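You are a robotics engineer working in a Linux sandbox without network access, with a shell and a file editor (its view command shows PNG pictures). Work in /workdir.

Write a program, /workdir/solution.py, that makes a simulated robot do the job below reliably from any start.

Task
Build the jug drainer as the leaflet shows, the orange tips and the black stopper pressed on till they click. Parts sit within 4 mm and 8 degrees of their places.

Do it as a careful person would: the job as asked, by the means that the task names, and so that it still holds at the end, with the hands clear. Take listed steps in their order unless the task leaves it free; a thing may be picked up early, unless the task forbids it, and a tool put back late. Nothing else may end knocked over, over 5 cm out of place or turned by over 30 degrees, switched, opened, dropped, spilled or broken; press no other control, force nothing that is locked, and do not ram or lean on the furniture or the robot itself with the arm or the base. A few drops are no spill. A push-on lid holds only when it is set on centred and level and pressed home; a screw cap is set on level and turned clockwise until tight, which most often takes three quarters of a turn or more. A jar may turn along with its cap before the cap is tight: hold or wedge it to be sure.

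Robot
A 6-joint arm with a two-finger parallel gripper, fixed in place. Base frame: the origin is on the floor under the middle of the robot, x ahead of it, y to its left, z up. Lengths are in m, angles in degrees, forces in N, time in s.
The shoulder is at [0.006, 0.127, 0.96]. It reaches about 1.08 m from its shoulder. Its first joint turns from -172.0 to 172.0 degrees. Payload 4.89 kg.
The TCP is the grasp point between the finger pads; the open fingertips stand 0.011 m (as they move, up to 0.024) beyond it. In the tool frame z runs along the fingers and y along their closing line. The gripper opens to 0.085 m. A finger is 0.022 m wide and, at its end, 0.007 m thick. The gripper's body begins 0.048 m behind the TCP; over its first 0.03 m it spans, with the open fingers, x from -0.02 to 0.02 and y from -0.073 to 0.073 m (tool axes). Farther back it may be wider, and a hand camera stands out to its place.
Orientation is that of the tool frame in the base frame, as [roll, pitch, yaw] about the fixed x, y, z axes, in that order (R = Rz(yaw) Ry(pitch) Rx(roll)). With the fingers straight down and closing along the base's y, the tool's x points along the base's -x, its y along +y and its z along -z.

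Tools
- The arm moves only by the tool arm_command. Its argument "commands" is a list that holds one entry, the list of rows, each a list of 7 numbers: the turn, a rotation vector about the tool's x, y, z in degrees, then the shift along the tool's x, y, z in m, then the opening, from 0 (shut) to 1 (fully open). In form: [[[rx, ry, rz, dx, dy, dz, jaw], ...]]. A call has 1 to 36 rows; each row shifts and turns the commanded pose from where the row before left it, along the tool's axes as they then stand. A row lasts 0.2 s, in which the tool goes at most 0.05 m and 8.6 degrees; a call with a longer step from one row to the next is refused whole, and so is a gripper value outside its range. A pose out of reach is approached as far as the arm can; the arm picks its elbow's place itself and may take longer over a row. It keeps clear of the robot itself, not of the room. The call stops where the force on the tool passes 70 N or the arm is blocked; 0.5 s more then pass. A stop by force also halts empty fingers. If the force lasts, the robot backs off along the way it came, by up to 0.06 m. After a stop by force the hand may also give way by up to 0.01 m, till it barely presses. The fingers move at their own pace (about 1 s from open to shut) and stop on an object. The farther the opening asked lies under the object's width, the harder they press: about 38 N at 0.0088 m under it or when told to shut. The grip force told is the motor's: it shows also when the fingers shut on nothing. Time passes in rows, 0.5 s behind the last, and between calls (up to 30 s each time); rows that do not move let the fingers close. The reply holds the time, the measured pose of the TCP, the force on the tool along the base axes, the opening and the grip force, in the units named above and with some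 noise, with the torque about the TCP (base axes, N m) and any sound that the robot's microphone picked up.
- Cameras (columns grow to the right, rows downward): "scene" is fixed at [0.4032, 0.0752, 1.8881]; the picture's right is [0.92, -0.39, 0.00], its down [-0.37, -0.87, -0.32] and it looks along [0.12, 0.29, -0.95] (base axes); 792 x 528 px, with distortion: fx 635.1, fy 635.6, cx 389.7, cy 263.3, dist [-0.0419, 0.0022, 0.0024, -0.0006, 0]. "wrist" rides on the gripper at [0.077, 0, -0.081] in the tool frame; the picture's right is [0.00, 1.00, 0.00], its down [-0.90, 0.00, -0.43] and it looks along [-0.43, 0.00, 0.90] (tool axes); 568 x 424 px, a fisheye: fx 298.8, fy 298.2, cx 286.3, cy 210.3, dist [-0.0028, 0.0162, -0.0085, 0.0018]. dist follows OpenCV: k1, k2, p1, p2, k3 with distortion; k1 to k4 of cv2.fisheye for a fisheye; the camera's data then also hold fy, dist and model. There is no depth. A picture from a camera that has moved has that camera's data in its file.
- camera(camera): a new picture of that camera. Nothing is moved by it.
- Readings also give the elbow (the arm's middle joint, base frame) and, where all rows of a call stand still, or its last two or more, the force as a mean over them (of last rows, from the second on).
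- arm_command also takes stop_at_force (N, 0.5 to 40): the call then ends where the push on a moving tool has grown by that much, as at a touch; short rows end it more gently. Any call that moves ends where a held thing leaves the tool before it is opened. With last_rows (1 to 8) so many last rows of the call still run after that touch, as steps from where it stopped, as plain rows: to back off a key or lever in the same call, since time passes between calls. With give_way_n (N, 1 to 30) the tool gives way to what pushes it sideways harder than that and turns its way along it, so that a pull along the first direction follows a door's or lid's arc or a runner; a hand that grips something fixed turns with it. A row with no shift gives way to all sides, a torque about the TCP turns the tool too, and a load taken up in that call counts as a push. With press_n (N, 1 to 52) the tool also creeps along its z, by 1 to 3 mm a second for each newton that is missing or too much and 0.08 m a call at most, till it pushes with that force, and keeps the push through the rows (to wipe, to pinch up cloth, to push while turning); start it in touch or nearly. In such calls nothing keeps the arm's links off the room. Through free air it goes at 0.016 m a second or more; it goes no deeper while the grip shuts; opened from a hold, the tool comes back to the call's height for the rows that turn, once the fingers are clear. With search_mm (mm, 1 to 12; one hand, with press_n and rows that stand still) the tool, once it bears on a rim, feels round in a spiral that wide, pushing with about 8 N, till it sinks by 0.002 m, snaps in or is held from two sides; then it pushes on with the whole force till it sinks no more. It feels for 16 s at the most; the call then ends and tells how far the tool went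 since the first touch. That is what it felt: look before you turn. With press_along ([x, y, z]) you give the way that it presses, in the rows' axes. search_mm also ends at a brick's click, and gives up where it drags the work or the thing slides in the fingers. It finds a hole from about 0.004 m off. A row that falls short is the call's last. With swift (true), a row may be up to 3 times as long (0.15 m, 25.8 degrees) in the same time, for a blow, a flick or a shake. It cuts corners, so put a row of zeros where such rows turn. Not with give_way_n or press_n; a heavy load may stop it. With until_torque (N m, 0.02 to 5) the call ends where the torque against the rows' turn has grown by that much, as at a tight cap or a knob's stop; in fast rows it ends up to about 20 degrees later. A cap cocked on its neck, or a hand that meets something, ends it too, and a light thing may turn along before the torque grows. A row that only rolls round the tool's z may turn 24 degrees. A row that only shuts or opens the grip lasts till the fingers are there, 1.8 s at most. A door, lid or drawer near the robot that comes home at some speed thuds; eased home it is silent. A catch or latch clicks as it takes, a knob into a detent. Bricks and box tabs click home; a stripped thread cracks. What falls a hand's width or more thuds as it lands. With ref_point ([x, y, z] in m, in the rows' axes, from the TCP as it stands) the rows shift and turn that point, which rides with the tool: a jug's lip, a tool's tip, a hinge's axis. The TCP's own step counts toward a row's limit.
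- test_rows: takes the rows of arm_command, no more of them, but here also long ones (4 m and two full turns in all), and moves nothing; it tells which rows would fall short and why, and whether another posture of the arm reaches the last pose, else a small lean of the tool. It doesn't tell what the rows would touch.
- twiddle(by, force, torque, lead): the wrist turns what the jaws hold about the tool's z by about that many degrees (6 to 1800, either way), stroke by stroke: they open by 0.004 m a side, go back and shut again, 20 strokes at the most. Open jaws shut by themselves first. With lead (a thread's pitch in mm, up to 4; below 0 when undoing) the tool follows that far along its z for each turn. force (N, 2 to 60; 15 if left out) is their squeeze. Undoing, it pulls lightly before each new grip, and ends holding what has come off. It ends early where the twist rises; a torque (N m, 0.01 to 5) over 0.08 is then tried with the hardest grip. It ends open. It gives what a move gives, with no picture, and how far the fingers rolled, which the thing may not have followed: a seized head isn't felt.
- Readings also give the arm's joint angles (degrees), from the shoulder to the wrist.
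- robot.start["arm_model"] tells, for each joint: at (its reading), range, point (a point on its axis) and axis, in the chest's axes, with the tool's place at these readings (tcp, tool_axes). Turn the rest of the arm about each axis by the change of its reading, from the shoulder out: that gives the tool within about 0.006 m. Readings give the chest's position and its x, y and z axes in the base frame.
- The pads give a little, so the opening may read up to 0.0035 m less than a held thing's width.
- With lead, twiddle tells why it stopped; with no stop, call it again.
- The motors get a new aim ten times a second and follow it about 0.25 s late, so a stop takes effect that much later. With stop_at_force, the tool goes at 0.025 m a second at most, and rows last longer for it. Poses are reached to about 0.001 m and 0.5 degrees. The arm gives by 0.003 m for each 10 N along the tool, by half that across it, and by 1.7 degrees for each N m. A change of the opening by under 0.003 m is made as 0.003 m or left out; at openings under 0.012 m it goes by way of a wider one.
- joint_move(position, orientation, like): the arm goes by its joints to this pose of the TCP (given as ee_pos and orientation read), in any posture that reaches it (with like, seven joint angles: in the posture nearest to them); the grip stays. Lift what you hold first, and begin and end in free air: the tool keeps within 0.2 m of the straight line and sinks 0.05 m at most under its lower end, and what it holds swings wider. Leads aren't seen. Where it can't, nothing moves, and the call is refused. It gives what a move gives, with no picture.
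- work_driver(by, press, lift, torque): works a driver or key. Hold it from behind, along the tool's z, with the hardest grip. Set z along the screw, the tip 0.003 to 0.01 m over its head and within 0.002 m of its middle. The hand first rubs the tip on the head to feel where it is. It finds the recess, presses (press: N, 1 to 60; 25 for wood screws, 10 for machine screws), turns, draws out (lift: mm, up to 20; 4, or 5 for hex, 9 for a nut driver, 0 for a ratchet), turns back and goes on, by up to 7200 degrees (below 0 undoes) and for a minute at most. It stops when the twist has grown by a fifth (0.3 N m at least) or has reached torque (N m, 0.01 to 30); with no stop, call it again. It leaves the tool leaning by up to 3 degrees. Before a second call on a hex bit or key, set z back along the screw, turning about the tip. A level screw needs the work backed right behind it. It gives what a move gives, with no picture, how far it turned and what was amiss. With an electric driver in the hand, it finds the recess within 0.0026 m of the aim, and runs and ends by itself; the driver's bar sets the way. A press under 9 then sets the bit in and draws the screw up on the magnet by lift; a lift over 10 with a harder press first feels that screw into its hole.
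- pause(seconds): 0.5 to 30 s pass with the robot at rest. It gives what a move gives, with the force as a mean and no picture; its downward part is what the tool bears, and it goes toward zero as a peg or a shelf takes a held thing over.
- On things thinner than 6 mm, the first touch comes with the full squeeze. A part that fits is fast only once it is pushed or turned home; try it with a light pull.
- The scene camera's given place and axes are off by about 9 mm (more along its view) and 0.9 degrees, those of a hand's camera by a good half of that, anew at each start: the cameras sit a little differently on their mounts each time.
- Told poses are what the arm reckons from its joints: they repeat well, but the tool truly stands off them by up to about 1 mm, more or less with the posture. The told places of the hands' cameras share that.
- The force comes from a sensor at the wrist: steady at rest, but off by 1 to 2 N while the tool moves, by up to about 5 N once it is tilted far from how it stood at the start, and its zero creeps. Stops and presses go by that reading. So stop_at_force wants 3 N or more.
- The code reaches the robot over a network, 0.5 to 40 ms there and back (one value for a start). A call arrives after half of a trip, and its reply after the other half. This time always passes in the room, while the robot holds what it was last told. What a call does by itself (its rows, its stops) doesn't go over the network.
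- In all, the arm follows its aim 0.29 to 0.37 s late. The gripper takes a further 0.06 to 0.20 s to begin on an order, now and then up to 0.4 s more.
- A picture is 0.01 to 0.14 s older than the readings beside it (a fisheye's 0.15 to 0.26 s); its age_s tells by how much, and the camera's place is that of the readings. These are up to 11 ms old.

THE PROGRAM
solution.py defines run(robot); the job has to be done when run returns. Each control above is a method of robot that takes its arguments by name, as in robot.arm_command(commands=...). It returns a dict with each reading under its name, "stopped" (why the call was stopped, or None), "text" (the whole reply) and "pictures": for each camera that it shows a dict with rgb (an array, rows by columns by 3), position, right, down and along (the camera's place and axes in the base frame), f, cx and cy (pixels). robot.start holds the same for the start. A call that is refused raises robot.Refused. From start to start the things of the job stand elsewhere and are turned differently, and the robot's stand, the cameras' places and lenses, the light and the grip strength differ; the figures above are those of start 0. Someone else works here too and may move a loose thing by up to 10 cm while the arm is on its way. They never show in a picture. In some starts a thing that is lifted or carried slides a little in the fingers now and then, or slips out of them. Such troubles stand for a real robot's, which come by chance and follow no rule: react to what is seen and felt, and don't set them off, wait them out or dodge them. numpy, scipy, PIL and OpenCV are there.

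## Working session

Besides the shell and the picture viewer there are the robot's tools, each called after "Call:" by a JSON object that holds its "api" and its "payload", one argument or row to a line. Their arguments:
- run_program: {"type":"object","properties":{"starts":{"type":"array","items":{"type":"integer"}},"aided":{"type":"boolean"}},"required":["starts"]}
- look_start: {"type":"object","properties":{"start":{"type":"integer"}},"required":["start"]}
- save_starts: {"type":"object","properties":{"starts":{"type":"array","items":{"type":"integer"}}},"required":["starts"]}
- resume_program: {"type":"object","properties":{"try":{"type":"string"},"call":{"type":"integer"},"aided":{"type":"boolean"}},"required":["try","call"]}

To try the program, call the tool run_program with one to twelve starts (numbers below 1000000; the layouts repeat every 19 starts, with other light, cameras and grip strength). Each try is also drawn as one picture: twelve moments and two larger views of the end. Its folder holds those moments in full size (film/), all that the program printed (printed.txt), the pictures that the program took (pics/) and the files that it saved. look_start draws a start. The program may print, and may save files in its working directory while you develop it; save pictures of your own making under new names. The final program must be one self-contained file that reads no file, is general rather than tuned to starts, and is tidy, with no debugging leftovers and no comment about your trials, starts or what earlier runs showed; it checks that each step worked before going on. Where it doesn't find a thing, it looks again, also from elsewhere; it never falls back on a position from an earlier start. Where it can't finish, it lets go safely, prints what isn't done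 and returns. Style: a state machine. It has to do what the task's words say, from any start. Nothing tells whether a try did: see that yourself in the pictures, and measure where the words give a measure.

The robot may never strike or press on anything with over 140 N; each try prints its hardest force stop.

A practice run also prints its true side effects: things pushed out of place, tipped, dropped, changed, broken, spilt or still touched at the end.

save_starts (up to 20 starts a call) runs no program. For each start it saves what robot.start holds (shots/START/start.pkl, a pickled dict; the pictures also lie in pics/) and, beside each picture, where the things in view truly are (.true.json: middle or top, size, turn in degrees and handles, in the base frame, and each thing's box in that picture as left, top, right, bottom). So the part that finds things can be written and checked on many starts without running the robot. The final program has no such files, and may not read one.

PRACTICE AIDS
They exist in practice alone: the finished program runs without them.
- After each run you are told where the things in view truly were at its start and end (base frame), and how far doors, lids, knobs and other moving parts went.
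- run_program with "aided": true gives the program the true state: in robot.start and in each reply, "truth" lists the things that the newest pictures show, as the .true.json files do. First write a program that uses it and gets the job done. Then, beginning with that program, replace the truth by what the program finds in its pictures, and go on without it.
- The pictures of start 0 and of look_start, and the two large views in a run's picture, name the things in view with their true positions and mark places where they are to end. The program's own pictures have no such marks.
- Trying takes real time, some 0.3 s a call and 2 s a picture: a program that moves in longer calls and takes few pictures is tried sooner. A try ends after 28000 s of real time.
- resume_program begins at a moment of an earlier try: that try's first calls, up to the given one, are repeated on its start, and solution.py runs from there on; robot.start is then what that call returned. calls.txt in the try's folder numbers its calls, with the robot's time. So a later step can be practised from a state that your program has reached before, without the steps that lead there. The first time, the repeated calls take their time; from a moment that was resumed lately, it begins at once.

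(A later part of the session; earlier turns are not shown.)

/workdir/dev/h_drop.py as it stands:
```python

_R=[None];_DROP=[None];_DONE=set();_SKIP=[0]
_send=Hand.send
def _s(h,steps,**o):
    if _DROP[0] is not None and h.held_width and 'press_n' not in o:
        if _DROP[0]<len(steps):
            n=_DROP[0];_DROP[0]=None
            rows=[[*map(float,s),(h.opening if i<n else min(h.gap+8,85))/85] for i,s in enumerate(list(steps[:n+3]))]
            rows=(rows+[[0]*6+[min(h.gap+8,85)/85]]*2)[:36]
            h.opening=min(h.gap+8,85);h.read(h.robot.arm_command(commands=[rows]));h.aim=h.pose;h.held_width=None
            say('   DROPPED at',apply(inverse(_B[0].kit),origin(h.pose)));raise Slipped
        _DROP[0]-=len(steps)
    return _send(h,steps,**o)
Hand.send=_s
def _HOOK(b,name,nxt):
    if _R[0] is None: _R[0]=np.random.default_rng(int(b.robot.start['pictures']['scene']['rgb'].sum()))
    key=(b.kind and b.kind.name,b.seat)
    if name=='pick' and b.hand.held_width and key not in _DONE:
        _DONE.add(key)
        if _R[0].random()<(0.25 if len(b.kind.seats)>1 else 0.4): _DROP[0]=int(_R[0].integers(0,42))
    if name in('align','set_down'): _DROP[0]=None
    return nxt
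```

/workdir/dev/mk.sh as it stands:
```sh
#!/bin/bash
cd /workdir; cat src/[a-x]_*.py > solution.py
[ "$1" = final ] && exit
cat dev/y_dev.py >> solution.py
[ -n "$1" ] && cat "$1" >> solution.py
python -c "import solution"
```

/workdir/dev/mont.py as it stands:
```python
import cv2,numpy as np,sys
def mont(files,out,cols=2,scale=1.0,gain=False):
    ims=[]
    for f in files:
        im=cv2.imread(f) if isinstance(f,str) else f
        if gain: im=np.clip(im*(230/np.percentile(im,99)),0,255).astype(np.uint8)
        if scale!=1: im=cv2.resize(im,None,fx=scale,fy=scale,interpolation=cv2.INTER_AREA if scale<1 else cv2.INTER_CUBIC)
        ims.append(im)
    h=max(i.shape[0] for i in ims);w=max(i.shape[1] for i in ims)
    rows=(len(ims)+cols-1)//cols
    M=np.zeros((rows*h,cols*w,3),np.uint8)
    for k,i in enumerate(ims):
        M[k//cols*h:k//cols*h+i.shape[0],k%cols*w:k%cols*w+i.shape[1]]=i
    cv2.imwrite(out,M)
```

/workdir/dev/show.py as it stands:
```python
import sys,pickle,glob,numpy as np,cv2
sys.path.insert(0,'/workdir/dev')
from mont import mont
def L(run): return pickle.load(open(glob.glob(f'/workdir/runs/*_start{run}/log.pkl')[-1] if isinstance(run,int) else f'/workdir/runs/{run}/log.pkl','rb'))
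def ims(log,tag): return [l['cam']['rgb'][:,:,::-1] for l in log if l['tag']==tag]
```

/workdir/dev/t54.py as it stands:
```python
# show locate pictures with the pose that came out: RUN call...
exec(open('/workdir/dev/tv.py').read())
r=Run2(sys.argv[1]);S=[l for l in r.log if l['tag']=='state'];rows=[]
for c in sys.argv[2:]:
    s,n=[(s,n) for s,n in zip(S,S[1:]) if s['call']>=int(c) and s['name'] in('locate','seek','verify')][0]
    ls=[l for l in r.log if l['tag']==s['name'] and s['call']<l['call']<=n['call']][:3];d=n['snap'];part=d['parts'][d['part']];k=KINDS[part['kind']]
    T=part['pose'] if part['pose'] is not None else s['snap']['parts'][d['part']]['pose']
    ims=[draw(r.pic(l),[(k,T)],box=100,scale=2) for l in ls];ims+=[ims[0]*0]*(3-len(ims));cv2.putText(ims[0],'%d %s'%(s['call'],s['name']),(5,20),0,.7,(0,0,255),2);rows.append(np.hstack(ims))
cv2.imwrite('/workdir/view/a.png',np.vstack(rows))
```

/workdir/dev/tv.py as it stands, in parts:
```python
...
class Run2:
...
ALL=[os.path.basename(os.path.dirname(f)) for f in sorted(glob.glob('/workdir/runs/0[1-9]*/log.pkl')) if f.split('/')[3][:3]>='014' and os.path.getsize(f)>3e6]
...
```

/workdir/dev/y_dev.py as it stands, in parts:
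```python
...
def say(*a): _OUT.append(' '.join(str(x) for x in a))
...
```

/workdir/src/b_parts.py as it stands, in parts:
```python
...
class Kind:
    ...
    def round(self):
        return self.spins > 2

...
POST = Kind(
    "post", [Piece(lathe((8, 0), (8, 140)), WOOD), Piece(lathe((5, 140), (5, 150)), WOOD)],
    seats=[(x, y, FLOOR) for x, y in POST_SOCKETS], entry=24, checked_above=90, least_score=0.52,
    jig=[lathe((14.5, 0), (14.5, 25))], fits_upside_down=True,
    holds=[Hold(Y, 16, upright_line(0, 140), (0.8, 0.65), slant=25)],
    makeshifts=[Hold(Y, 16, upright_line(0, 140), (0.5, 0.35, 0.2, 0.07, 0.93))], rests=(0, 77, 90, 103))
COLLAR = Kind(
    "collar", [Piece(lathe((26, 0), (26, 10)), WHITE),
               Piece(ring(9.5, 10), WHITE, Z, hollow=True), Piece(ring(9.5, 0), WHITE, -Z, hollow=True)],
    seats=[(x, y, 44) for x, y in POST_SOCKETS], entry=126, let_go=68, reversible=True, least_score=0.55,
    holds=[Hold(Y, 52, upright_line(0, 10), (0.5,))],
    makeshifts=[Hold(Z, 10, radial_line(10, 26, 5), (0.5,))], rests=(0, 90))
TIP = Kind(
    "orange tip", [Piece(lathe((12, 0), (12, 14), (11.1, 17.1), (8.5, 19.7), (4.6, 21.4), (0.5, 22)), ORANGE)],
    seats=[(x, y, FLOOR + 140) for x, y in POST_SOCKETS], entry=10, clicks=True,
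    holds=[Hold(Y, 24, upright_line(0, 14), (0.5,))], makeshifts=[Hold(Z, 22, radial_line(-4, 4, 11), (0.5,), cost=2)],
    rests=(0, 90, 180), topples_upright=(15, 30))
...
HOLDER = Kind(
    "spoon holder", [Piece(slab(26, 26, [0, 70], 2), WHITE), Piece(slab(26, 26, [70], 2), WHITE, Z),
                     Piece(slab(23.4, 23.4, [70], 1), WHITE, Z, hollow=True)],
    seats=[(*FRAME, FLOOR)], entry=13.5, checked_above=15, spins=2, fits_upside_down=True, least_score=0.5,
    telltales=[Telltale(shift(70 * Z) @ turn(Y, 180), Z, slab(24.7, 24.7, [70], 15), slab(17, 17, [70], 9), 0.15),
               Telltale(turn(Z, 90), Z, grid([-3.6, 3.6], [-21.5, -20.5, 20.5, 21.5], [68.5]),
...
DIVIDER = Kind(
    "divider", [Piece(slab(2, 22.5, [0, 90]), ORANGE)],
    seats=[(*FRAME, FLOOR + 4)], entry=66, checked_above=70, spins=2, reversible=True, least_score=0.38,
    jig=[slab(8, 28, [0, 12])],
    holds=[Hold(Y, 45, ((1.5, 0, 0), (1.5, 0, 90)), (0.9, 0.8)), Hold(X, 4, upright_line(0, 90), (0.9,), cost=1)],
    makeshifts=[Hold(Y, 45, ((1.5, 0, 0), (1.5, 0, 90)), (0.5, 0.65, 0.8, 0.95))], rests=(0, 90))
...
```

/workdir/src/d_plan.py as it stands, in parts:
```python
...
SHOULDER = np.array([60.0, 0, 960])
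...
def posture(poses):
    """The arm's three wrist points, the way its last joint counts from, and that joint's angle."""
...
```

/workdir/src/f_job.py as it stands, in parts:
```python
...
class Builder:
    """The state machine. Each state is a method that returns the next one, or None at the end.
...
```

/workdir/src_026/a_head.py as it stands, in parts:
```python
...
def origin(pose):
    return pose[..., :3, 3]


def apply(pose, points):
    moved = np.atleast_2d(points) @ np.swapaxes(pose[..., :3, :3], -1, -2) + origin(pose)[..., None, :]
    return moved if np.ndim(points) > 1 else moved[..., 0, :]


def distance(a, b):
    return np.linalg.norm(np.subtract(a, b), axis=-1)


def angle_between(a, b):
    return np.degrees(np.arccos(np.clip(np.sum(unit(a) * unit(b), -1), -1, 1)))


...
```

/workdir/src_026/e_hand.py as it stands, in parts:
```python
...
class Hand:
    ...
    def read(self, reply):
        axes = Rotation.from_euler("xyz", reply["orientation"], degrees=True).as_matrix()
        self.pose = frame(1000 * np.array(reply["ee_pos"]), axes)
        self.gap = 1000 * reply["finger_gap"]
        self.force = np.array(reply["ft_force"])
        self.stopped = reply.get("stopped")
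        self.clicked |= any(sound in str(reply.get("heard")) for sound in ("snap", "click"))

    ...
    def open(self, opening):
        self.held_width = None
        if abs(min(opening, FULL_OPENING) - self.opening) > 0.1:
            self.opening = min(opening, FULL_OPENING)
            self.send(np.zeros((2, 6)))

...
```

```bash
cd /workdir; python - <<'E'
s=open('dev/h_drop.py').read()
s=s.replace("if _R[0].random()<(0.25 if len(b.kind.seats)>1 else 0.4):","if _R[0].random()<(0.7 if len(b.kind.seats)>1 else 1):")
s=s.replace("    if name in('align','set_down'): _DROP[0]=None\n","""    if name in('align','set_down'): _DROP[0]=None
    if nxt==b.give_up and b.kind and not b.hand.held_width and b.repairs<=6:
        say('SKIP call %d t=0 %s %s'%(b.robot.n,b.kind.name,b.seat));print('skipped',b.kind.name,b.seat)
        _SKIPPED.add((b.kind,b.seat))
        if b.kind is POST: _SKIPPED.update({(COLLAR,b.seat),(TIP,b.seat)})
        if b.kind is HOLDER: _SKIPPED.add((DIVIDER,0))
        L=[p for p in b.parts if p.kind is b.kind and p.seat is None]
        p=b.part if b.part in L else ([p for p in L if p.pose is None]+L)[0]
        if p.pose is not None: b.jigs+=[apply(p.pose,q.corners) for q in p.kind.pieces if q.facing is None]
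        b.parts.remove(p);b.part=None;b.attempts=0
        return b.choose
""")
s+='''_SKIPPED=set();_os=Builder.open_steps
Builder.open_steps=lambda b:[s for s in _os(b) if s not in _SKIPPED]
Builder.MOST_ATTEMPTS=11
'''
open('dev/h_drop2.py','w').write(s)
E
cat dev/s.py; cp -r src src_027; dev/mk.sh dev/h_drop2.py; python -c "import solution"
```

```text
# one line for each step that had trouble
import sys,re
for name in sys.argv[1:]:
    t=open(f'/workdir/runs/{name}/o.txt').read();steps={};cur=None
    for l in t.split('\n'):
        m=re.match(r'([A-Z_]+) call (\d+) t=(\d+) (.*)',l)
        if m:
            if m[1] in('CHOOSE',): continue
            cur=steps.setdefault(m[4],dict(a=m[2],s='',drop=''));cur['b']=m[2]
            cur['s']+=dict(LOCATE='l',PICK='p',CARRY='c',ALIGN='a',INSERT='i',VERIFY='v',SEEK='s',SURVEY='S',RECOVER='R',BACK_OFF='B',GIVE_UP='!',SET_DOWN='d',PRESS_HOME='h',FIND_BASE='F',CALIBRATE='',INSPECT='I',SHOVE='N').get(m[1],m[1])
        elif 'Traceback' in l: cur['s']+=' CRASH '
    print(name,'; '.join('%s %s: %s'%(k,v['a'],v['s'].replace('pcaiv','=').replace('pcR','~')) for k,v in steps.items() if v['s'] not in('lpcaiv','FS')))
```

Call:
{"api": "run_program", "payload": {
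  "starts": [89,90,91,92],
  "aided": true
}}

```text
start 89: the program ran to its end; ended at 1564 s after 821 calls; force stops 0; side effects: none; picture: runs/027_start89/film.png
truly, at the start (base frame, m): jug drainer base middle [0.502, 0.431, 0.732], turned -45.0 degrees; jug post middle [0.228, 0.775, 0.794], turned -142.0 degrees; splash collar middle [0.173, 0.732, 0.724], turned -142.0 degrees; lid hoop middle [0.7, 0.12, 0.764], turned 135.0 degrees; jug post middle [0.281, 0.708, 0.794], turned -142.0 degrees; splash collar middle [0.226, 0.664, 0.724], turned -142.0 degrees; lid hoop middle [0.658, 0.163, 0.764], turned 135.0 degrees; jug post middle [0.335, 0.64, 0.794], turned -142.0 degrees; splash collar middle [0.28, 0.597, 0.724], turned -142.0 degrees; lid hoop middle [0.615, 0.205, 0.764], turned 135.0 degrees; drain disc middle [0.717, -0.012, 0.723], turned -107.0 degrees; spoon holder middle [0.699, 0.272, 0.754], turned 45.0 degrees; holder divider middle [0.763, 0.208, 0.764], turned 135.0 degrees; post tip middle [0.115, 0.686, 0.73], turned -142.0 degrees; post tip middle [0.168, 0.619, 0.73], turned -142.0 degrees; post tip middle [0.222, 0.551, 0.73], turned -142.0 degrees
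truly, at the end (base frame, m): jug drainer base middle [0.502, 0.431, 0.732], turned -45.0 degrees; jug post middle [0.45, 0.547, 0.805], turned -105.0 degrees; splash collar middle [0.45, 0.547, 0.759], turned -135.0 degrees; lid hoop middle [0.406, 0.451, 0.775], turned 135.0 degrees; jug post middle [0.533, 0.463, 0.805], turned -135.0 degrees; splash collar middle [0.533, 0.463, 0.759], turned -151.0 degrees; lid hoop middle [0.38, 0.477, 0.775], turned 136.0 degrees; jug post middle [0.617, 0.38, 0.805], turned -160.0 degrees; splash collar middle [0.617, 0.38, 0.759], turned -165.0 degrees; lid hoop middle [0.354, 0.503, 0.775], turned 135.0 degrees; drain disc middle [0.455, 0.402, 0.743], turned -112.0 degrees; spoon holder middle [0.517, 0.339, 0.765], turned 135.0 degrees; holder divider middle [0.517, 0.339, 0.779], turned 134.0 degrees; post tip middle [0.45, 0.547, 0.881], turned -159.0 degrees; post tip middle [0.533, 0.463, 0.881], turned -147.0 degrees; post tip middle [0.617, 0.38, 0.881], turned -153.0 degrees
The jug drainer is built.

start 90: the program ran to its end; ended at 1280 s after 690 calls; force stops 0; side effects: none; picture: runs/027_start90/film.png
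truly, at the start (base frame, m): jug drainer base middle [0.467, 0.454, 0.732], turned -47.0 degrees; jug post middle [0.187, 0.806, 0.794], turned -134.0 degrees; splash collar middle [0.138, 0.755, 0.724], turned -134.0 degrees; lid hoop middle [0.665, 0.156, 0.764], turned 135.0 degrees; jug post middle [0.248, 0.746, 0.794], turned -134.0 degrees; splash collar middle [0.2, 0.696, 0.724], turned -134.0 degrees; lid hoop middle [0.622, 0.198, 0.764], turned 135.0 degrees; jug post middle [0.31, 0.686, 0.794], turned -134.0 degrees; splash collar middle [0.261, 0.636, 0.724], turned -134.0 degrees; lid hoop middle [0.58, 0.24, 0.764], turned 135.0 degrees; drain disc middle [0.687, 0.038, 0.728], turned 101.0 degrees; spoon holder middle [0.663, 0.307, 0.754], turned 45.0 degrees; holder divider middle [0.727, 0.243, 0.764], turned 135.0 degrees; post tip middle [0.086, 0.702, 0.73], turned -134.0 degrees; post tip middle [0.148, 0.642, 0.73], turned -134.0 degrees; post tip middle [0.21, 0.583, 0.73], turned -134.0 degrees
truly, at the end (base frame, m): jug drainer base middle [0.467, 0.454, 0.732], turned -47.0 degrees; jug post middle [0.42, 0.571, 0.805], turned -143.0 degrees; splash collar middle [0.42, 0.571, 0.759], turned -140.0 degrees; lid hoop middle [0.373, 0.477, 0.775], turned 132.0 degrees; jug post middle [0.5, 0.485, 0.805], turned -141.0 degrees; splash collar middle [0.5, 0.484, 0.759], turned -153.0 degrees; lid hoop middle [0.348, 0.504, 0.775], turned 132.0 degrees; jug post middle [0.58, 0.398, 0.805], turned -168.0 degrees; splash collar middle [0.581, 0.398, 0.759], turned -143.0 degrees; lid hoop middle [0.325, 0.529, 0.776], turned 133.0 degrees; drain disc middle [0.419, 0.426, 0.743], turned 70.0 degrees; spoon holder middle [0.479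, 0.362, 0.765], turned 133.0 degrees; holder divider middle [0.48, 0.362, 0.779], turned 133.0 degrees; post tip middle [0.42, 0.571, 0.881], turned -134.0 degrees; post tip middle [0.5, 0.485, 0.881], turned 161.0 degrees; post tip middle [0.58, 0.398, 0.881], turned -141.0 degrees
The jug drainer is built.

start 91: the program ran to its end; ended at 1784 s after 956 calls; force stops 0; side effects: none; picture: runs/027_start91/film.png
truly, at the start (base frame, m): jug drainer base middle [0.335, 0.478, 0.732], turned -40.0 degrees; jug post middle [0.072, 0.868, 0.794], turned -134.0 degrees; splash collar middle [0.023, 0.818, 0.724], turned -134.0 degrees; lid hoop middle [0.559, 0.191, 0.764], turned 135.0 degrees; jug post middle [0.134, 0.808, 0.794], turned -134.0 degrees; splash collar middle [0.085, 0.758, 0.724], turned -134.0 degrees; lid hoop middle [0.516, 0.233, 0.764], turned 135.0 degrees; jug post middle [0.195, 0.747, 0.794], turned -134.0 degrees; splash collar middle [0.146, 0.697, 0.724], turned -134.0 degrees; lid hoop middle [0.474, 0.276, 0.764], turned 135.0 degrees; drain disc middle [0.627, 0.196, 0.732], turned -51.0 degrees; spoon holder middle [0.557, 0.342, 0.754], turned 45.0 degrees; holder divider middle [0.621, 0.278, 0.764], turned 135.0 degrees; post tip middle [-0.029, 0.765, 0.73], turned -134.0 degrees; post tip middle [0.033, 0.705, 0.73], turned -134.0 degrees; post tip middle [0.094, 0.645, 0.73], turned -134.0 degrees
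truly, at the end (base frame, m): jug drainer base middle [0.335, 0.478, 0.732], turned -40.0 degrees; jug post middle [0.273, 0.588, 0.805], turned -18.0 degrees; splash collar middle [0.274, 0.589, 0.759], turned -142.0 degrees; lid hoop middle [0.238, 0.489, 0.775], turned 140.0 degrees; jug post middle [0.364, 0.512, 0.805], turned -147.0 degrees; splash collar middle [0.363, 0.512, 0.759], turned -143.0 degrees; lid hoop middle [0.209, 0.513, 0.775], turned 139.0 degrees; jug post middle [0.454, 0.436, 0.805], turned -89.0 degrees; splash collar middle [0.454, 0.435, 0.759], turned -150.0 degrees; lid hoop middle [0.181, 0.536, 0.775], turned -40.0 degrees; drain disc middle [0.291, 0.444, 0.743], turned -41.0 degrees; spoon holder middle [0.358, 0.387, 0.765], turned -41.0 degrees; holder divider middle [0.65, 0.308, 0.72], turned 47.0 degrees; post tip middle [0.273, 0.588, 0.881], turned -109.0 degrees; post tip middle [0.364, 0.512, 0.881], turned -139.0 degrees; post tip middle [0.454, 0.436, 0.881], turned -147.0 degrees
skipped divider 0
The jug drainer is built.

start 92: the program ran to its end; ended at 2315 s after 1172 calls; force stops 0; side effects: none; picture: runs/027_start92/film.png
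truly, at the start (base frame, m): jug drainer base middle [0.502, 0.573, 0.732], turned -45.0 degrees; jug post middle [0.198, 0.911, 0.794], turned -129.0 degrees; splash collar middle [0.154, 0.856, 0.724], turned -129.0 degrees; lid hoop middle [0.7, 0.262, 0.764], turned 135.0 degrees; jug post middle [0.265, 0.858, 0.794], turned -129.0 degrees; splash collar middle [0.222, 0.803, 0.724], turned -129.0 degrees; lid hoop middle [0.658, 0.304, 0.764], turned 135.0 degrees; jug post middle [0.333, 0.804, 0.794], turned -129.0 degrees; splash collar middle [0.289, 0.749, 0.724], turned -129.0 degrees; lid hoop middle [0.615, 0.346, 0.764], turned 135.0 degrees; drain disc middle [0.838, 0.15, 0.723], turned -178.0 degrees; spoon holder middle [0.699, 0.413, 0.754], turned 45.0 degrees; holder divider middle [0.763, 0.349, 0.764], turned 135.0 degrees; post tip middle [0.108, 0.798, 0.73], turned -129.0 degrees; post tip middle [0.176, 0.745, 0.73], turned -129.0 degrees; post tip middle [0.243, 0.691, 0.73], turned -129.0 degrees
truly, at the end (base frame, m): jug drainer base middle [0.502, 0.573, 0.732], turned -45.0 degrees; jug post middle [0.45, 0.688, 0.805], turned -101.0 degrees; splash collar middle [0.45, 0.688, 0.759], turned -133.0 degrees; lid hoop middle [0.406, 0.592, 0.775], turned 135.0 degrees; jug post middle [0.534, 0.605, 0.805], turned -134.0 degrees; splash collar middle [0.533, 0.606, 0.759], turned -125.0 degrees; lid hoop middle [0.38, 0.618, 0.775], turned 135.0 degrees; jug post middle [0.618, 0.576, 0.74], turned 44.0 degrees; splash collar middle [0.584, 0.547, 0.735], turned -130.0 degrees; lid hoop middle [0.354, 0.644, 0.775], turned 135.0 degrees; drain disc middle [0.455, 0.544, 0.743], turned -156.0 degrees; spoon holder middle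 [0.518, 0.481, 0.765], turned 135.0 degrees; holder divider middle [0.518, 0.481, 0.779], turned 135.0 degrees; post tip middle [0.11, 0.799, 0.73], turned -127.0 degrees; post tip middle [0.45, 0.688, 0.881], turned -154.0 degrees; post tip middle [0.562, 0.629, 0.742], turned 46.0 degrees
skipped post 0
skipped orange tip 1
The jug drainer is built.
```

```bash
cd /workdir; python dev/s.py 027_start{89,90,91,92}; grep -c DROPPED runs/027_*/o.txt; grep -h "take " runs/027_*/o.txt | cut -c1-80 | head -30; grep -h cpu runs/027_*/o.txt | awk '{s+=$2} END {print s}'
```

```text
027_start89 post 1 71: l~slpdl=I; post 2 157: l~slpcaiaivI; collar 0 241: l~sl=I; orange tip 1 392: l~sl=I; orange tip 2 451: l~sl=I; stopper 0 590: l~slpIlslpdlpdlpdl=I; divider 0 781: l~slvI
027_start90 post 0 44: l~slvI; orange tip 1 258: l~sl=I; orange tip 2 319: l~sl=I; stopper 0 460: l~slpdlpdl=I; drain disc 0 553: l~sl=I; spoon holder 0 609: lpcaRslvI; divider 0 651: lpcaiaivI
027_start91 post 0 44: l~slpcaiaivI; post 2 140: l~slpcaiaivI; collar 2 268: l~sl=I; orange tip 2 394: l~sl=I; hoop 0 453: l~slpdl=I; hoop 1 545: l~slvI; drain disc 0 637: l~sl=I; spoon holder 0 697: l~slvI; divider 0 737: l~slpIlpBIlpIlpIlpIlpIlpIlpIlpISKIPI
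027_start92 post 0 44: l=lslslslslsSslslsSSKIP; post 2 100: l~sl=I; collar 0 158: lpIlslpcaRslvI; collar 1 233: l~slvI; orange tip 0 303: l~slpNIlpNIlpcaiBI; orange tip 1 544: lpcaiaiaidIlslpRslpNIlpNIlpNIlpNIlpNIlpNIlpNIlpNISKIP; hoop 0 844: l~slvI; stopper 0 938: l~sl=I; drain disc 0 995: l~slpdl=I; spoon holder 0 1078: l~sl=I; divider 0 1133: l~slvI
runs/027_start89/o.txt:7
runs/027_start90/o.txt:6
runs/027_start91/o.txt:9
runs/027_start92/o.txt:9
   take True gap 15.7 z 732.5 [-2.6  0.2  3.1]
   take False gap 0.0 z 736.7 [-0.2  0.  -0.3]
   take True gap 50.8 z 737.4 [ 0.2 -0.8  4.4]
   take True gap 57.5 z 782.8 [-0.7 -3.   2.8]
   take True gap 57.5 z 782.7 [ 0.  -0.2  2.8]
   take True gap 12.2 z 754.2 [0.5 1.5 2.8]
   take True gap 12.2 z 754.0 [1.  0.4 3.3]
   take False gap 0.0 z 744.4 [0.6 0.  3.1]
   take False gap 0.0 z 754.8 [ 1.4 -0.1  0.3]
   take False gap 0.0 z 742.2 [ 0.7 -1.3  8.2]
   take False gap 0.0 z 740.8 [-1.4 -2.2  7.2]
   take True gap 21.3 z 764.5 [ 0.6 -1.1  3. ]
   take True gap 52.0 z 779.5 [ 0.  -0.2  3.1]
500
```

```bash
cd /workdir; export OMP_NUM_THREADS=1 OPENBLAS_NUM_THREADS=1; python dev/v.py 027_start92 0 160 | cut -c1-420 | head -20; grep -A3 CALIBRATE runs/027_start92/o.txt | head; python dev/t54.py 027_start92 62 66 
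```

```text
 None: |FIND_0 |CALIB7 mount [0.3 1.8 -8.4] [-0.2 -0.5 0.3] base [501.9 573.5 711.9]
 None: |SURVE23
post 0: |LOCAT44 [-283.6 43.5 82.3] tilt 0 ERR [-1.1 0.6 0.2]/ 0 |PICK48 c0.4T w 16 lean 15->15 gap 16.0 [-1.6 -0. 118.4] |CARRY55 |ALIGN58 slip [-0.2 -0. -0.1] [-0. 0.9 0. ] goal z 850.3 |INSER60 F z 848.3 > 62 {P8, } {} [-1.0, 0.5, 7.6] z 848.2 |VERIF65 [118.4 44.5 93.1] tilt 0 ERR [0.1 0.4 -0. ]/ 0 seat 0
post 1: |LOCAT71 [-368.7 33.8 84. ] tilt 1 ERR [-0.3 -0.2 1.8]/ 0 |PICK75 c0.4T w 16 lean 16->15 gap 15.5 [-1.6 0. 118. ] |CARRY82 |ALIGN85 slip [0.2 -0. 0. ] [-0. -1.1 0. ] goal z 849.8 |INSER89 F z 849.2 > 91 {P8, } {} [-0.4, 0.0, 7.5] z 849.1 |VERIF94 [0. 45.1 93. ] tilt 0 ERR [-0.3 1.4 -0.2]/ 0 seat 1
post 2: |LOCAT100 [-454.6 24.8 82.1] tilt 0 ERR [-0.5 1.2 -0. ]/ 0 |PICK104 c0.4T w 16 lean 15->15 gap 16.0 [-1.6 0. 115.7] |CARRY111 DROPPED at [-329.2 30.4 181. ] EXC Slipped err [290.3 827.5 892.9] self.carry_to(shift((self.kind.entry - self.kind.let_go + 20) * Z) @ s |RECOV113 |SEEK116 [-381.1 30.3 83.2] tilt 9 ERR [-0.5 1.1 1. ]/ 9
post 2: |LOCAT124 [-381.2 30.4 82.7] tilt 9 ERR [-0.5 1.2 0.5]/ 9 |PICK128 c0.5T w 16 lean 11->15 gap 15.5 [-1.7 0. 118.4] |CARRY135 |ALIGN138 slip [0.2 -0.1 -0. ] [-0.2 -0.8 0.1] goal z 850.3 |INSER140 F z 849.0 > 142 {P8, } {} [1.1, -1.0, 7.5] z 848.8 |VERIF145 [-118.5 45. 92.8] tilt 0 ERR [-0.2 1.1 -0.4]/ 0 seat 2
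post 2: |INSPE151
collar 0: |LOCAT158 [-275.8 -26. 14. ] tilt 0 ERR [-0.7 0.8 1.8]/ 0
CALIBRATE call 7 t=9  None
   mount [ 0.3  1.8 -8.4] [-0.2 -0.5  0.3] base [501.9 573.5 711.9]
   cpu 5
SURVEY call 23 t=37  None
```

```bash
cd /workdir; export OMP_NUM_THREADS=1 OPENBLAS_NUM_THREADS=1; python dev/v.py 027_start92 303 640 | cut -c1-520 | head -30; python dev/t54.py 027_start92 325 352 378
```

```text
orange tip 0: |LOCAT303 [-267.4 -95.1 20. ] tilt 0 ERR [-1.6 0. 1.8]/ 0 |PICK310 c0.6T w 24 lean 0->0 gap 20.0 [-0. 0. 24.7] |CARRY317 > 320 {} {'thud'} [0.1, 0.6, -1.3] z 927.4 DROPPED at [-71.5 -24.2 215.5] EXC Slipped err [434.2 606.9 927.4] self.carry_to(shift((self.kind.entry - self.kind.let_go + 20) * Z) @ s |RECOV320 |SEEK323 [-34.7 37. 29.8] tilt 5 ERR [-0.5 0.2 0.7]/ 0
orange tip 0: |LOCAT331 [-34.9 37.3 29.7] tilt 5 ERR [-0.5 0.5 0.6]/ 0 |PICK338 c24.6F w 24 lean 24->26 gap 85.3 [-10.9 0. 33.3] |SHOVE338 > 342 {6} F [0.2, -0.1, 3.3] z 756.8
orange tip 0: |INSPE343
orange tip 0: |LOCAT351 [-35.4 42.8 29.7] tilt 6 ERR [0.1 0.8 0.6]/ 0 |PICK358 c20.9F w 24 lean 23->12 gap 84.8 [3.6 5. 34.5] |SHOVE358 F z 757.0
orange tip 0: |INSPE365
orange tip 0: |LOCAT373 [-41.3 58.8 31. ] tilt 0 ERR [-0.8 0.3 1.8]/ 0 |PICK378 c8.1T w 24 lean 15->15 gap 20.5 [-6.6 -0. 31.9] |CARRY385 |ALIGN388 slip [0.2 -0. 0.4] [-0. 0.9 0. ] goal z 903.3 |INSER390 F z 910.3 > 392 {P30, } {'snap'} [-1.2, -0.4, 29.2] z 903.4 EXC Blocked err [610. 524. 947.8] self.release() |BACK_395
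orange tip 0: |INSPE396
post 0: |LOCAT408 [118.3 44.8 95. ] tilt 0 ERR [0.3 0.6 1.8]/ 0 |SEEK412 [219.5 -74.2 7.3] tilt 92 ERR [-12.1 -155. -85.8]/ 0
post 0: |LOCAT419 [219.5 -74.2 7.3] tilt 92 ERR [-12.1 -155. -85.8]/ 0 |SEEK425 [118.3 55.6 95.9] tilt 164 ERR [7.9 8.3 2.7]/ 0
post 0: |LOCAT432 [118.3 55.6 95.9] tilt 164 ERR [7.9 8.3 2.7]/ 0 |SEEK436 [218.2 -6.2 11.1] tilt 85 ERR [35. -106. -82.1]/ 0
post 0: |LOCAT443 [218.2 -6.2 11.1] tilt 85 ERR [35. -106. -82.1]/ 0 |SEEK450 [83.6 70.8 73.6] tilt 144 ERR [-5.9 43.6 -19.5]/ 0
post 0: |LOCAT457 [83.6 70.8 73.6] tilt 144 ERR [-5.9 43.6 -19.5]/ 0 |SEEK464
post 0: |SURVE471 |SEEK492 [218.6 -73.7 10.2] tilt 89 ERR [-12.4 -154.1 -82.9]/ 0
post 0: |LOCAT499 [218.6 -73.7 10.2] tilt 89 ERR [-12.4 -154.1 -82.9]/ 0 |SEEK505 [117.8 45.9 94.1] tilt 180 ERR [0.8 1.8 1. ]/ 0
post 0: |LOCAT512 [117.8 45.9 94.1] tilt 180 ERR [0.8 1.8 1. ]/ 0 |SEEK516
post 0: |SURVE523 |SKIP544
orange tip 1: |LOCAT544 [118.5 44.6 170.5] tilt 3 ERR [0.3 0.4 1.4]/ 0 |PICK548 c0.5T w 24 lean 3->0 gap 23.5 [0. 0. 25.2] |CARRY555 |ALIGN556 slip [-0. -0. -7.7] [-0. 0.1 -0. ] goal z 904.8 |INSER558 F z 914.3 > 560 {P10, S4} {went: [-0.001, -0.0005, -0.0001]} [2.4, -2.6, 6.6] z 914.2 |ALIGN562 slip [-0.1 -0. -7.6] [-0.1 -0. -0. ] goal z 904.7 |INSER564 F z 914.3 > 566 {P10, S4} {went: [0.0009, -0.0007, -0.0001]} [1.5, -2.8, 6.8] z 914.1 |ALIGN568 slip [-0.1 -0. -7.5] [-0.1 0.1 -0. ] goal z 904.6 |INSER570 F z 914
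orange tip 1: |INSPE580
orange tip 1: |LOCAT593 [118.5 44.6 170.5] tilt 3 ERR [35.3 -88.6 140.4]/ 86 |SEEK597 [30.2 83.2 30.9] tilt 79 ERR [0.1 1. 0.8]/ 86
orange tip 1: |LOCAT604 [30.7 82.4 32. ] tilt 90 ERR [-0.2 0.2 1.8]/ 86 |PICK614 take True gap 21.3 z 764.5 [0.6 -1.1 3. ] > 621 {} {'the held thing left the tool'} [0.4, 0.0, -0.6] z 784.4 EXC Slipped err [592.3 590.8 784.4] hand.rise(20, 10) |RECOV621 |SEEK624 [21.5 83.2 32.3] tilt 84 ERR [-0.1 1.2 1.2]/ 86
orange tip 1: |LOCAT632 [21.9 83.1 32. ] tilt 90 ERR [0.1 0.9 0.8]/ 86 |PICK638 c19.7F w 22 lean 16->16 gap 84.8 [-18.9 0. 6. ] |SHOVE638 F z 775.7
```

View /workdir/view/a.png

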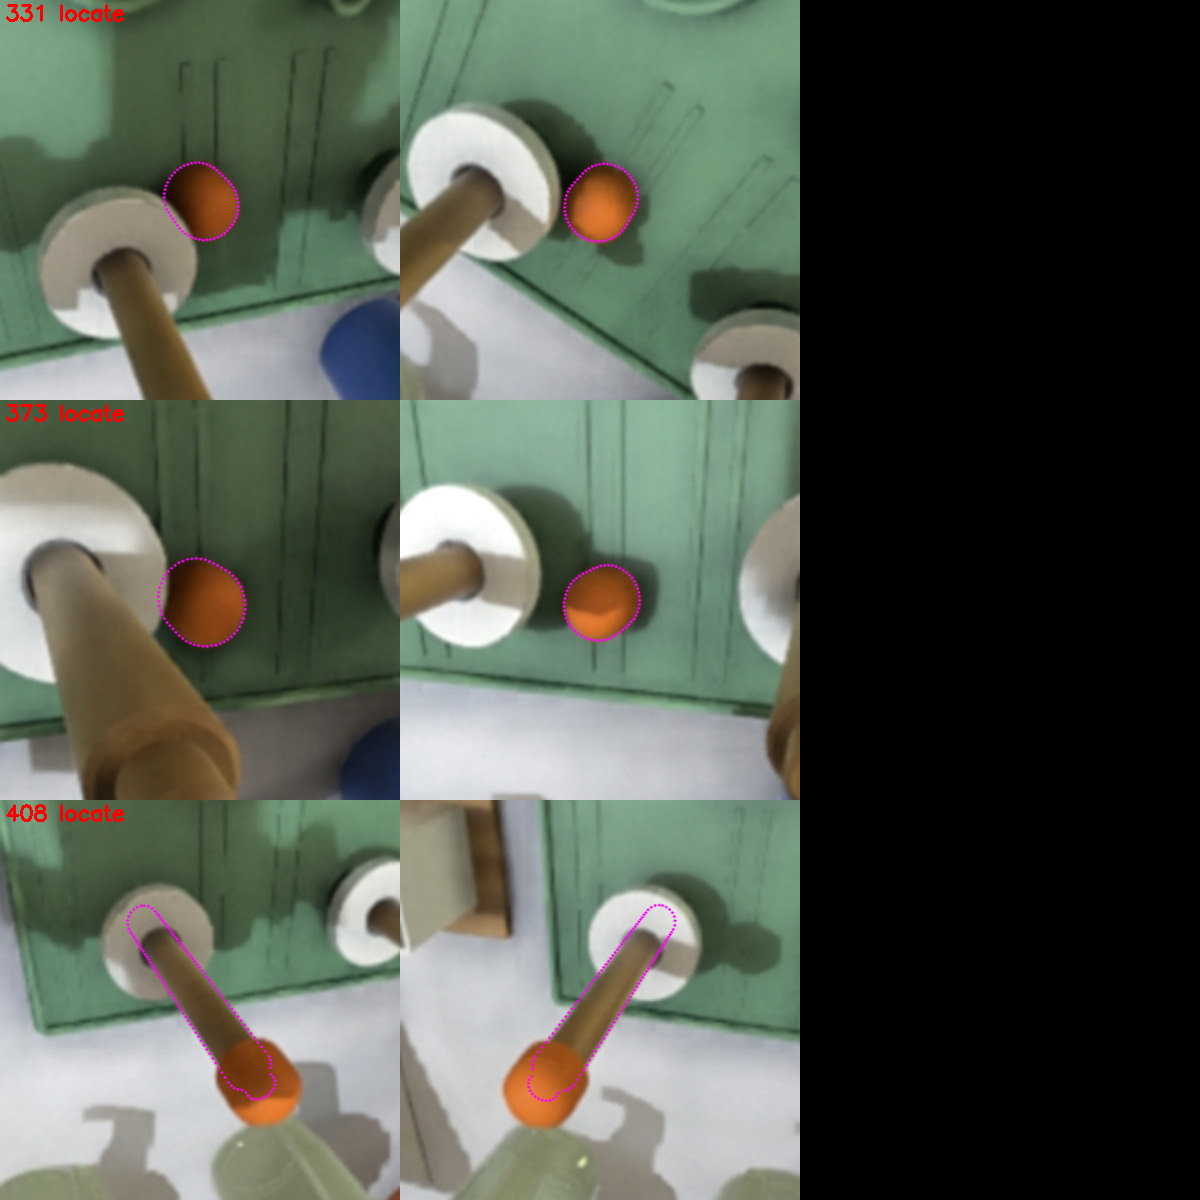

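```bash
cd /workdir; export OMP_NUM_THREADS=1 OPENBLAS_NUM_THREADS=1; cat > /tmp/q.py <<'E'
exec(open('/workdir/dev/tv.py').read())
for name in ALL:
    if name<'022': continue
    r=Run2(name);S=[l for l in r.log if l['tag']=='state']
    for p,s in zip(S,S[1:]):
        if s['name']=='back_off':
            h=s['snap']['hand'];T=h['pose'];pts,back,roll=posture(T);o=pts[2]-SHOULDER
            if not h['stopped']: print(name,s['call'],p['name'],origin(T).round(),'lean %.0f roll %.0f stretch %.0f horiz %.0f'%(angle_between(T[:3,2],-Z),roll,distance(o,0),distance(o[:2],0)),T[:3,2],h['stopped'])
E
python /tmp/q.py; sed -n '/^INSERT call 390/,/^INSPECT/p' runs/027_start92/o.txt | cut -c1-250; python dev/v.py 027_start91 737 960 | cut -c1-420 | head -20;  python dev/t54.py 027_start91 760 800 850
```

```text
023_start67 950 pick [736.  67. 798.] lean 10 roll -25 stretch 558 horiz 553 [ 0.04  0.16 -0.99] None
025_start80 87 recover [563. 411. 943.] lean 15 roll -22 stretch 514 horiz 476 [ 0.17  0.19 -0.97] None
027_start92 395 insert [610. 524. 948.] lean 14 roll 51 stretch 652 horiz 619 [ 0.24 -0.06 -0.97] None
INSERT call 390 t=727 orange tip 0
   > 391 {'stop_at_force': 5} {'stopped': "stopped in row 8: the force on the tool changed by as much as was asked; the commanded pose now lies on the row's line, as far along as the tool got"} [-0.3, -0.1, -0.4] z 910.3
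   > 392 {'press_n': 30, 'press_along': [0.24699901272274288, -0.0033824961342093507, 0.9690098278314273]} {'heard': 'snap'} [-1.2, -0.4, 29.2] z 903.4
   EXC Blocked err [610.  524.  947.8] self.release()
BACK_OFF call 395 t=736 orange tip 0
INSPECT call 396 t=739 orange tip 0

divider 0: |LOCAT737 [348.2 33.7 54. ] tilt 3 ERR [1.4 0.4 0.7]/ 3 |PICK741 c0.4T w 45 lean 3->0 gap 44.8 [1.5 -0. 88.7] |CARRY748 DROPPED at [351. 30.5 200. ] EXC Slipped err [622.5 274.1 910.8] self.carry_to(shift((self.kind.entry - self.kind.let_go + 20) * Z) @ s |RECOV749 |SEEK752 [375. 75.5 10.8] tilt 84 ERR [0.8 -0. 0.6]/ 94
divider 0: |LOCAT760 [374.6 75.3 11.4] tilt 84 ERR [0.4 0. 1.1]/ 94 |PICK766 F z 743.5 take False gap 0.0 z 744.4 [0.6 0. 3.1] c9.5T w 45 lean 39->45 gap 52.4 [20.1 0. 99.6]
divider 0: |INSPE775
divider 0: |LOCAT783 [371.2 78.5 10.2] tilt 88 ERR [0.8 0.7 0. ]/ 90 |PICK789 > 793 {12} F [-1.6, -1.5, 3.5] z 839.3 EXC Blocked err [693.9 335.9 839.3] hand.travel(shift(55 * Z) @ plan.start @ plan.grip, self.terrain(), ma |BACK_793
divider 0: |INSPE794
divider 0: |LOCAT803 [371.4 76.8 11. ] tilt 77 ERR [-0. 0.3 0.7]/ 101 |PICK809 take False gap 0.0 z 754.8 [1.4 -0.1 0.3] c7.9T w 45 lean 17->60 gap 58.1 [23. 0. 93.4]
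divider 0: |INSPE817
divider 0: |LOCAT825 [370.4 77.9 10.5] tilt 77 ERR [-0.1 -0.2 1.2]/ 101 |PICK831 take False gap 0.0 z 742.2 [0.7 -1.3 8.2] c14.2F w 45 lean 6->6 gap 58.1 [21.6 0. 47.7]
divider 0: |INSPE839
divider 0: |LOCAT847 [349.1 75.2 9. ] tilt 78 ERR [-0.1 0.5 -0.2]/ 100 |PICK853 F z 754.8 c6.6T w 45 lean 18->60 gap 58.1 [16.5 0. 89.7]
divider 0: |INSPE859
divider 0: |LOCAT867 [349.9 74.5 10.5] tilt 78 ERR [-0. 0.4 1.2]/ 100 |PICK873 F z 753.4 c7.4T w 45 lean 40->38 gap 58.1 [16.6 0. 91.7]
divider 0: |INSPE879
divider 0: |LOCAT887 [350. 74.4 10.4] tilt 78 ERR [0. 0.3 1.1]/ 100 |PICK893 F z 755.0 c9.2T w 45 lean 40->38 gap 58.1 [-15.4 0. 94.1]
divider 0: |INSPE899
divider 0: |LOCAT908 [349.9 74.7 9.9] tilt 78 ERR [0.1 0.6 0.7]/ 100 |PICK914 F z 754.7 c11.1T w 45 lean 18->60 gap 58.1 [-17.4 0. 91.9]
divider 0: |INSPE920
divider 0: |LOCAT929 [349.8 74.8 9.9] tilt 78 ERR [0.1 0.7 0.6]/ 100 |PICK935 F z 753.7 c12.5T w 45 lean 40->38 gap 58.1 [16.6 0. 91.7]
divider 0: |INSPE941 |SKIP949
```

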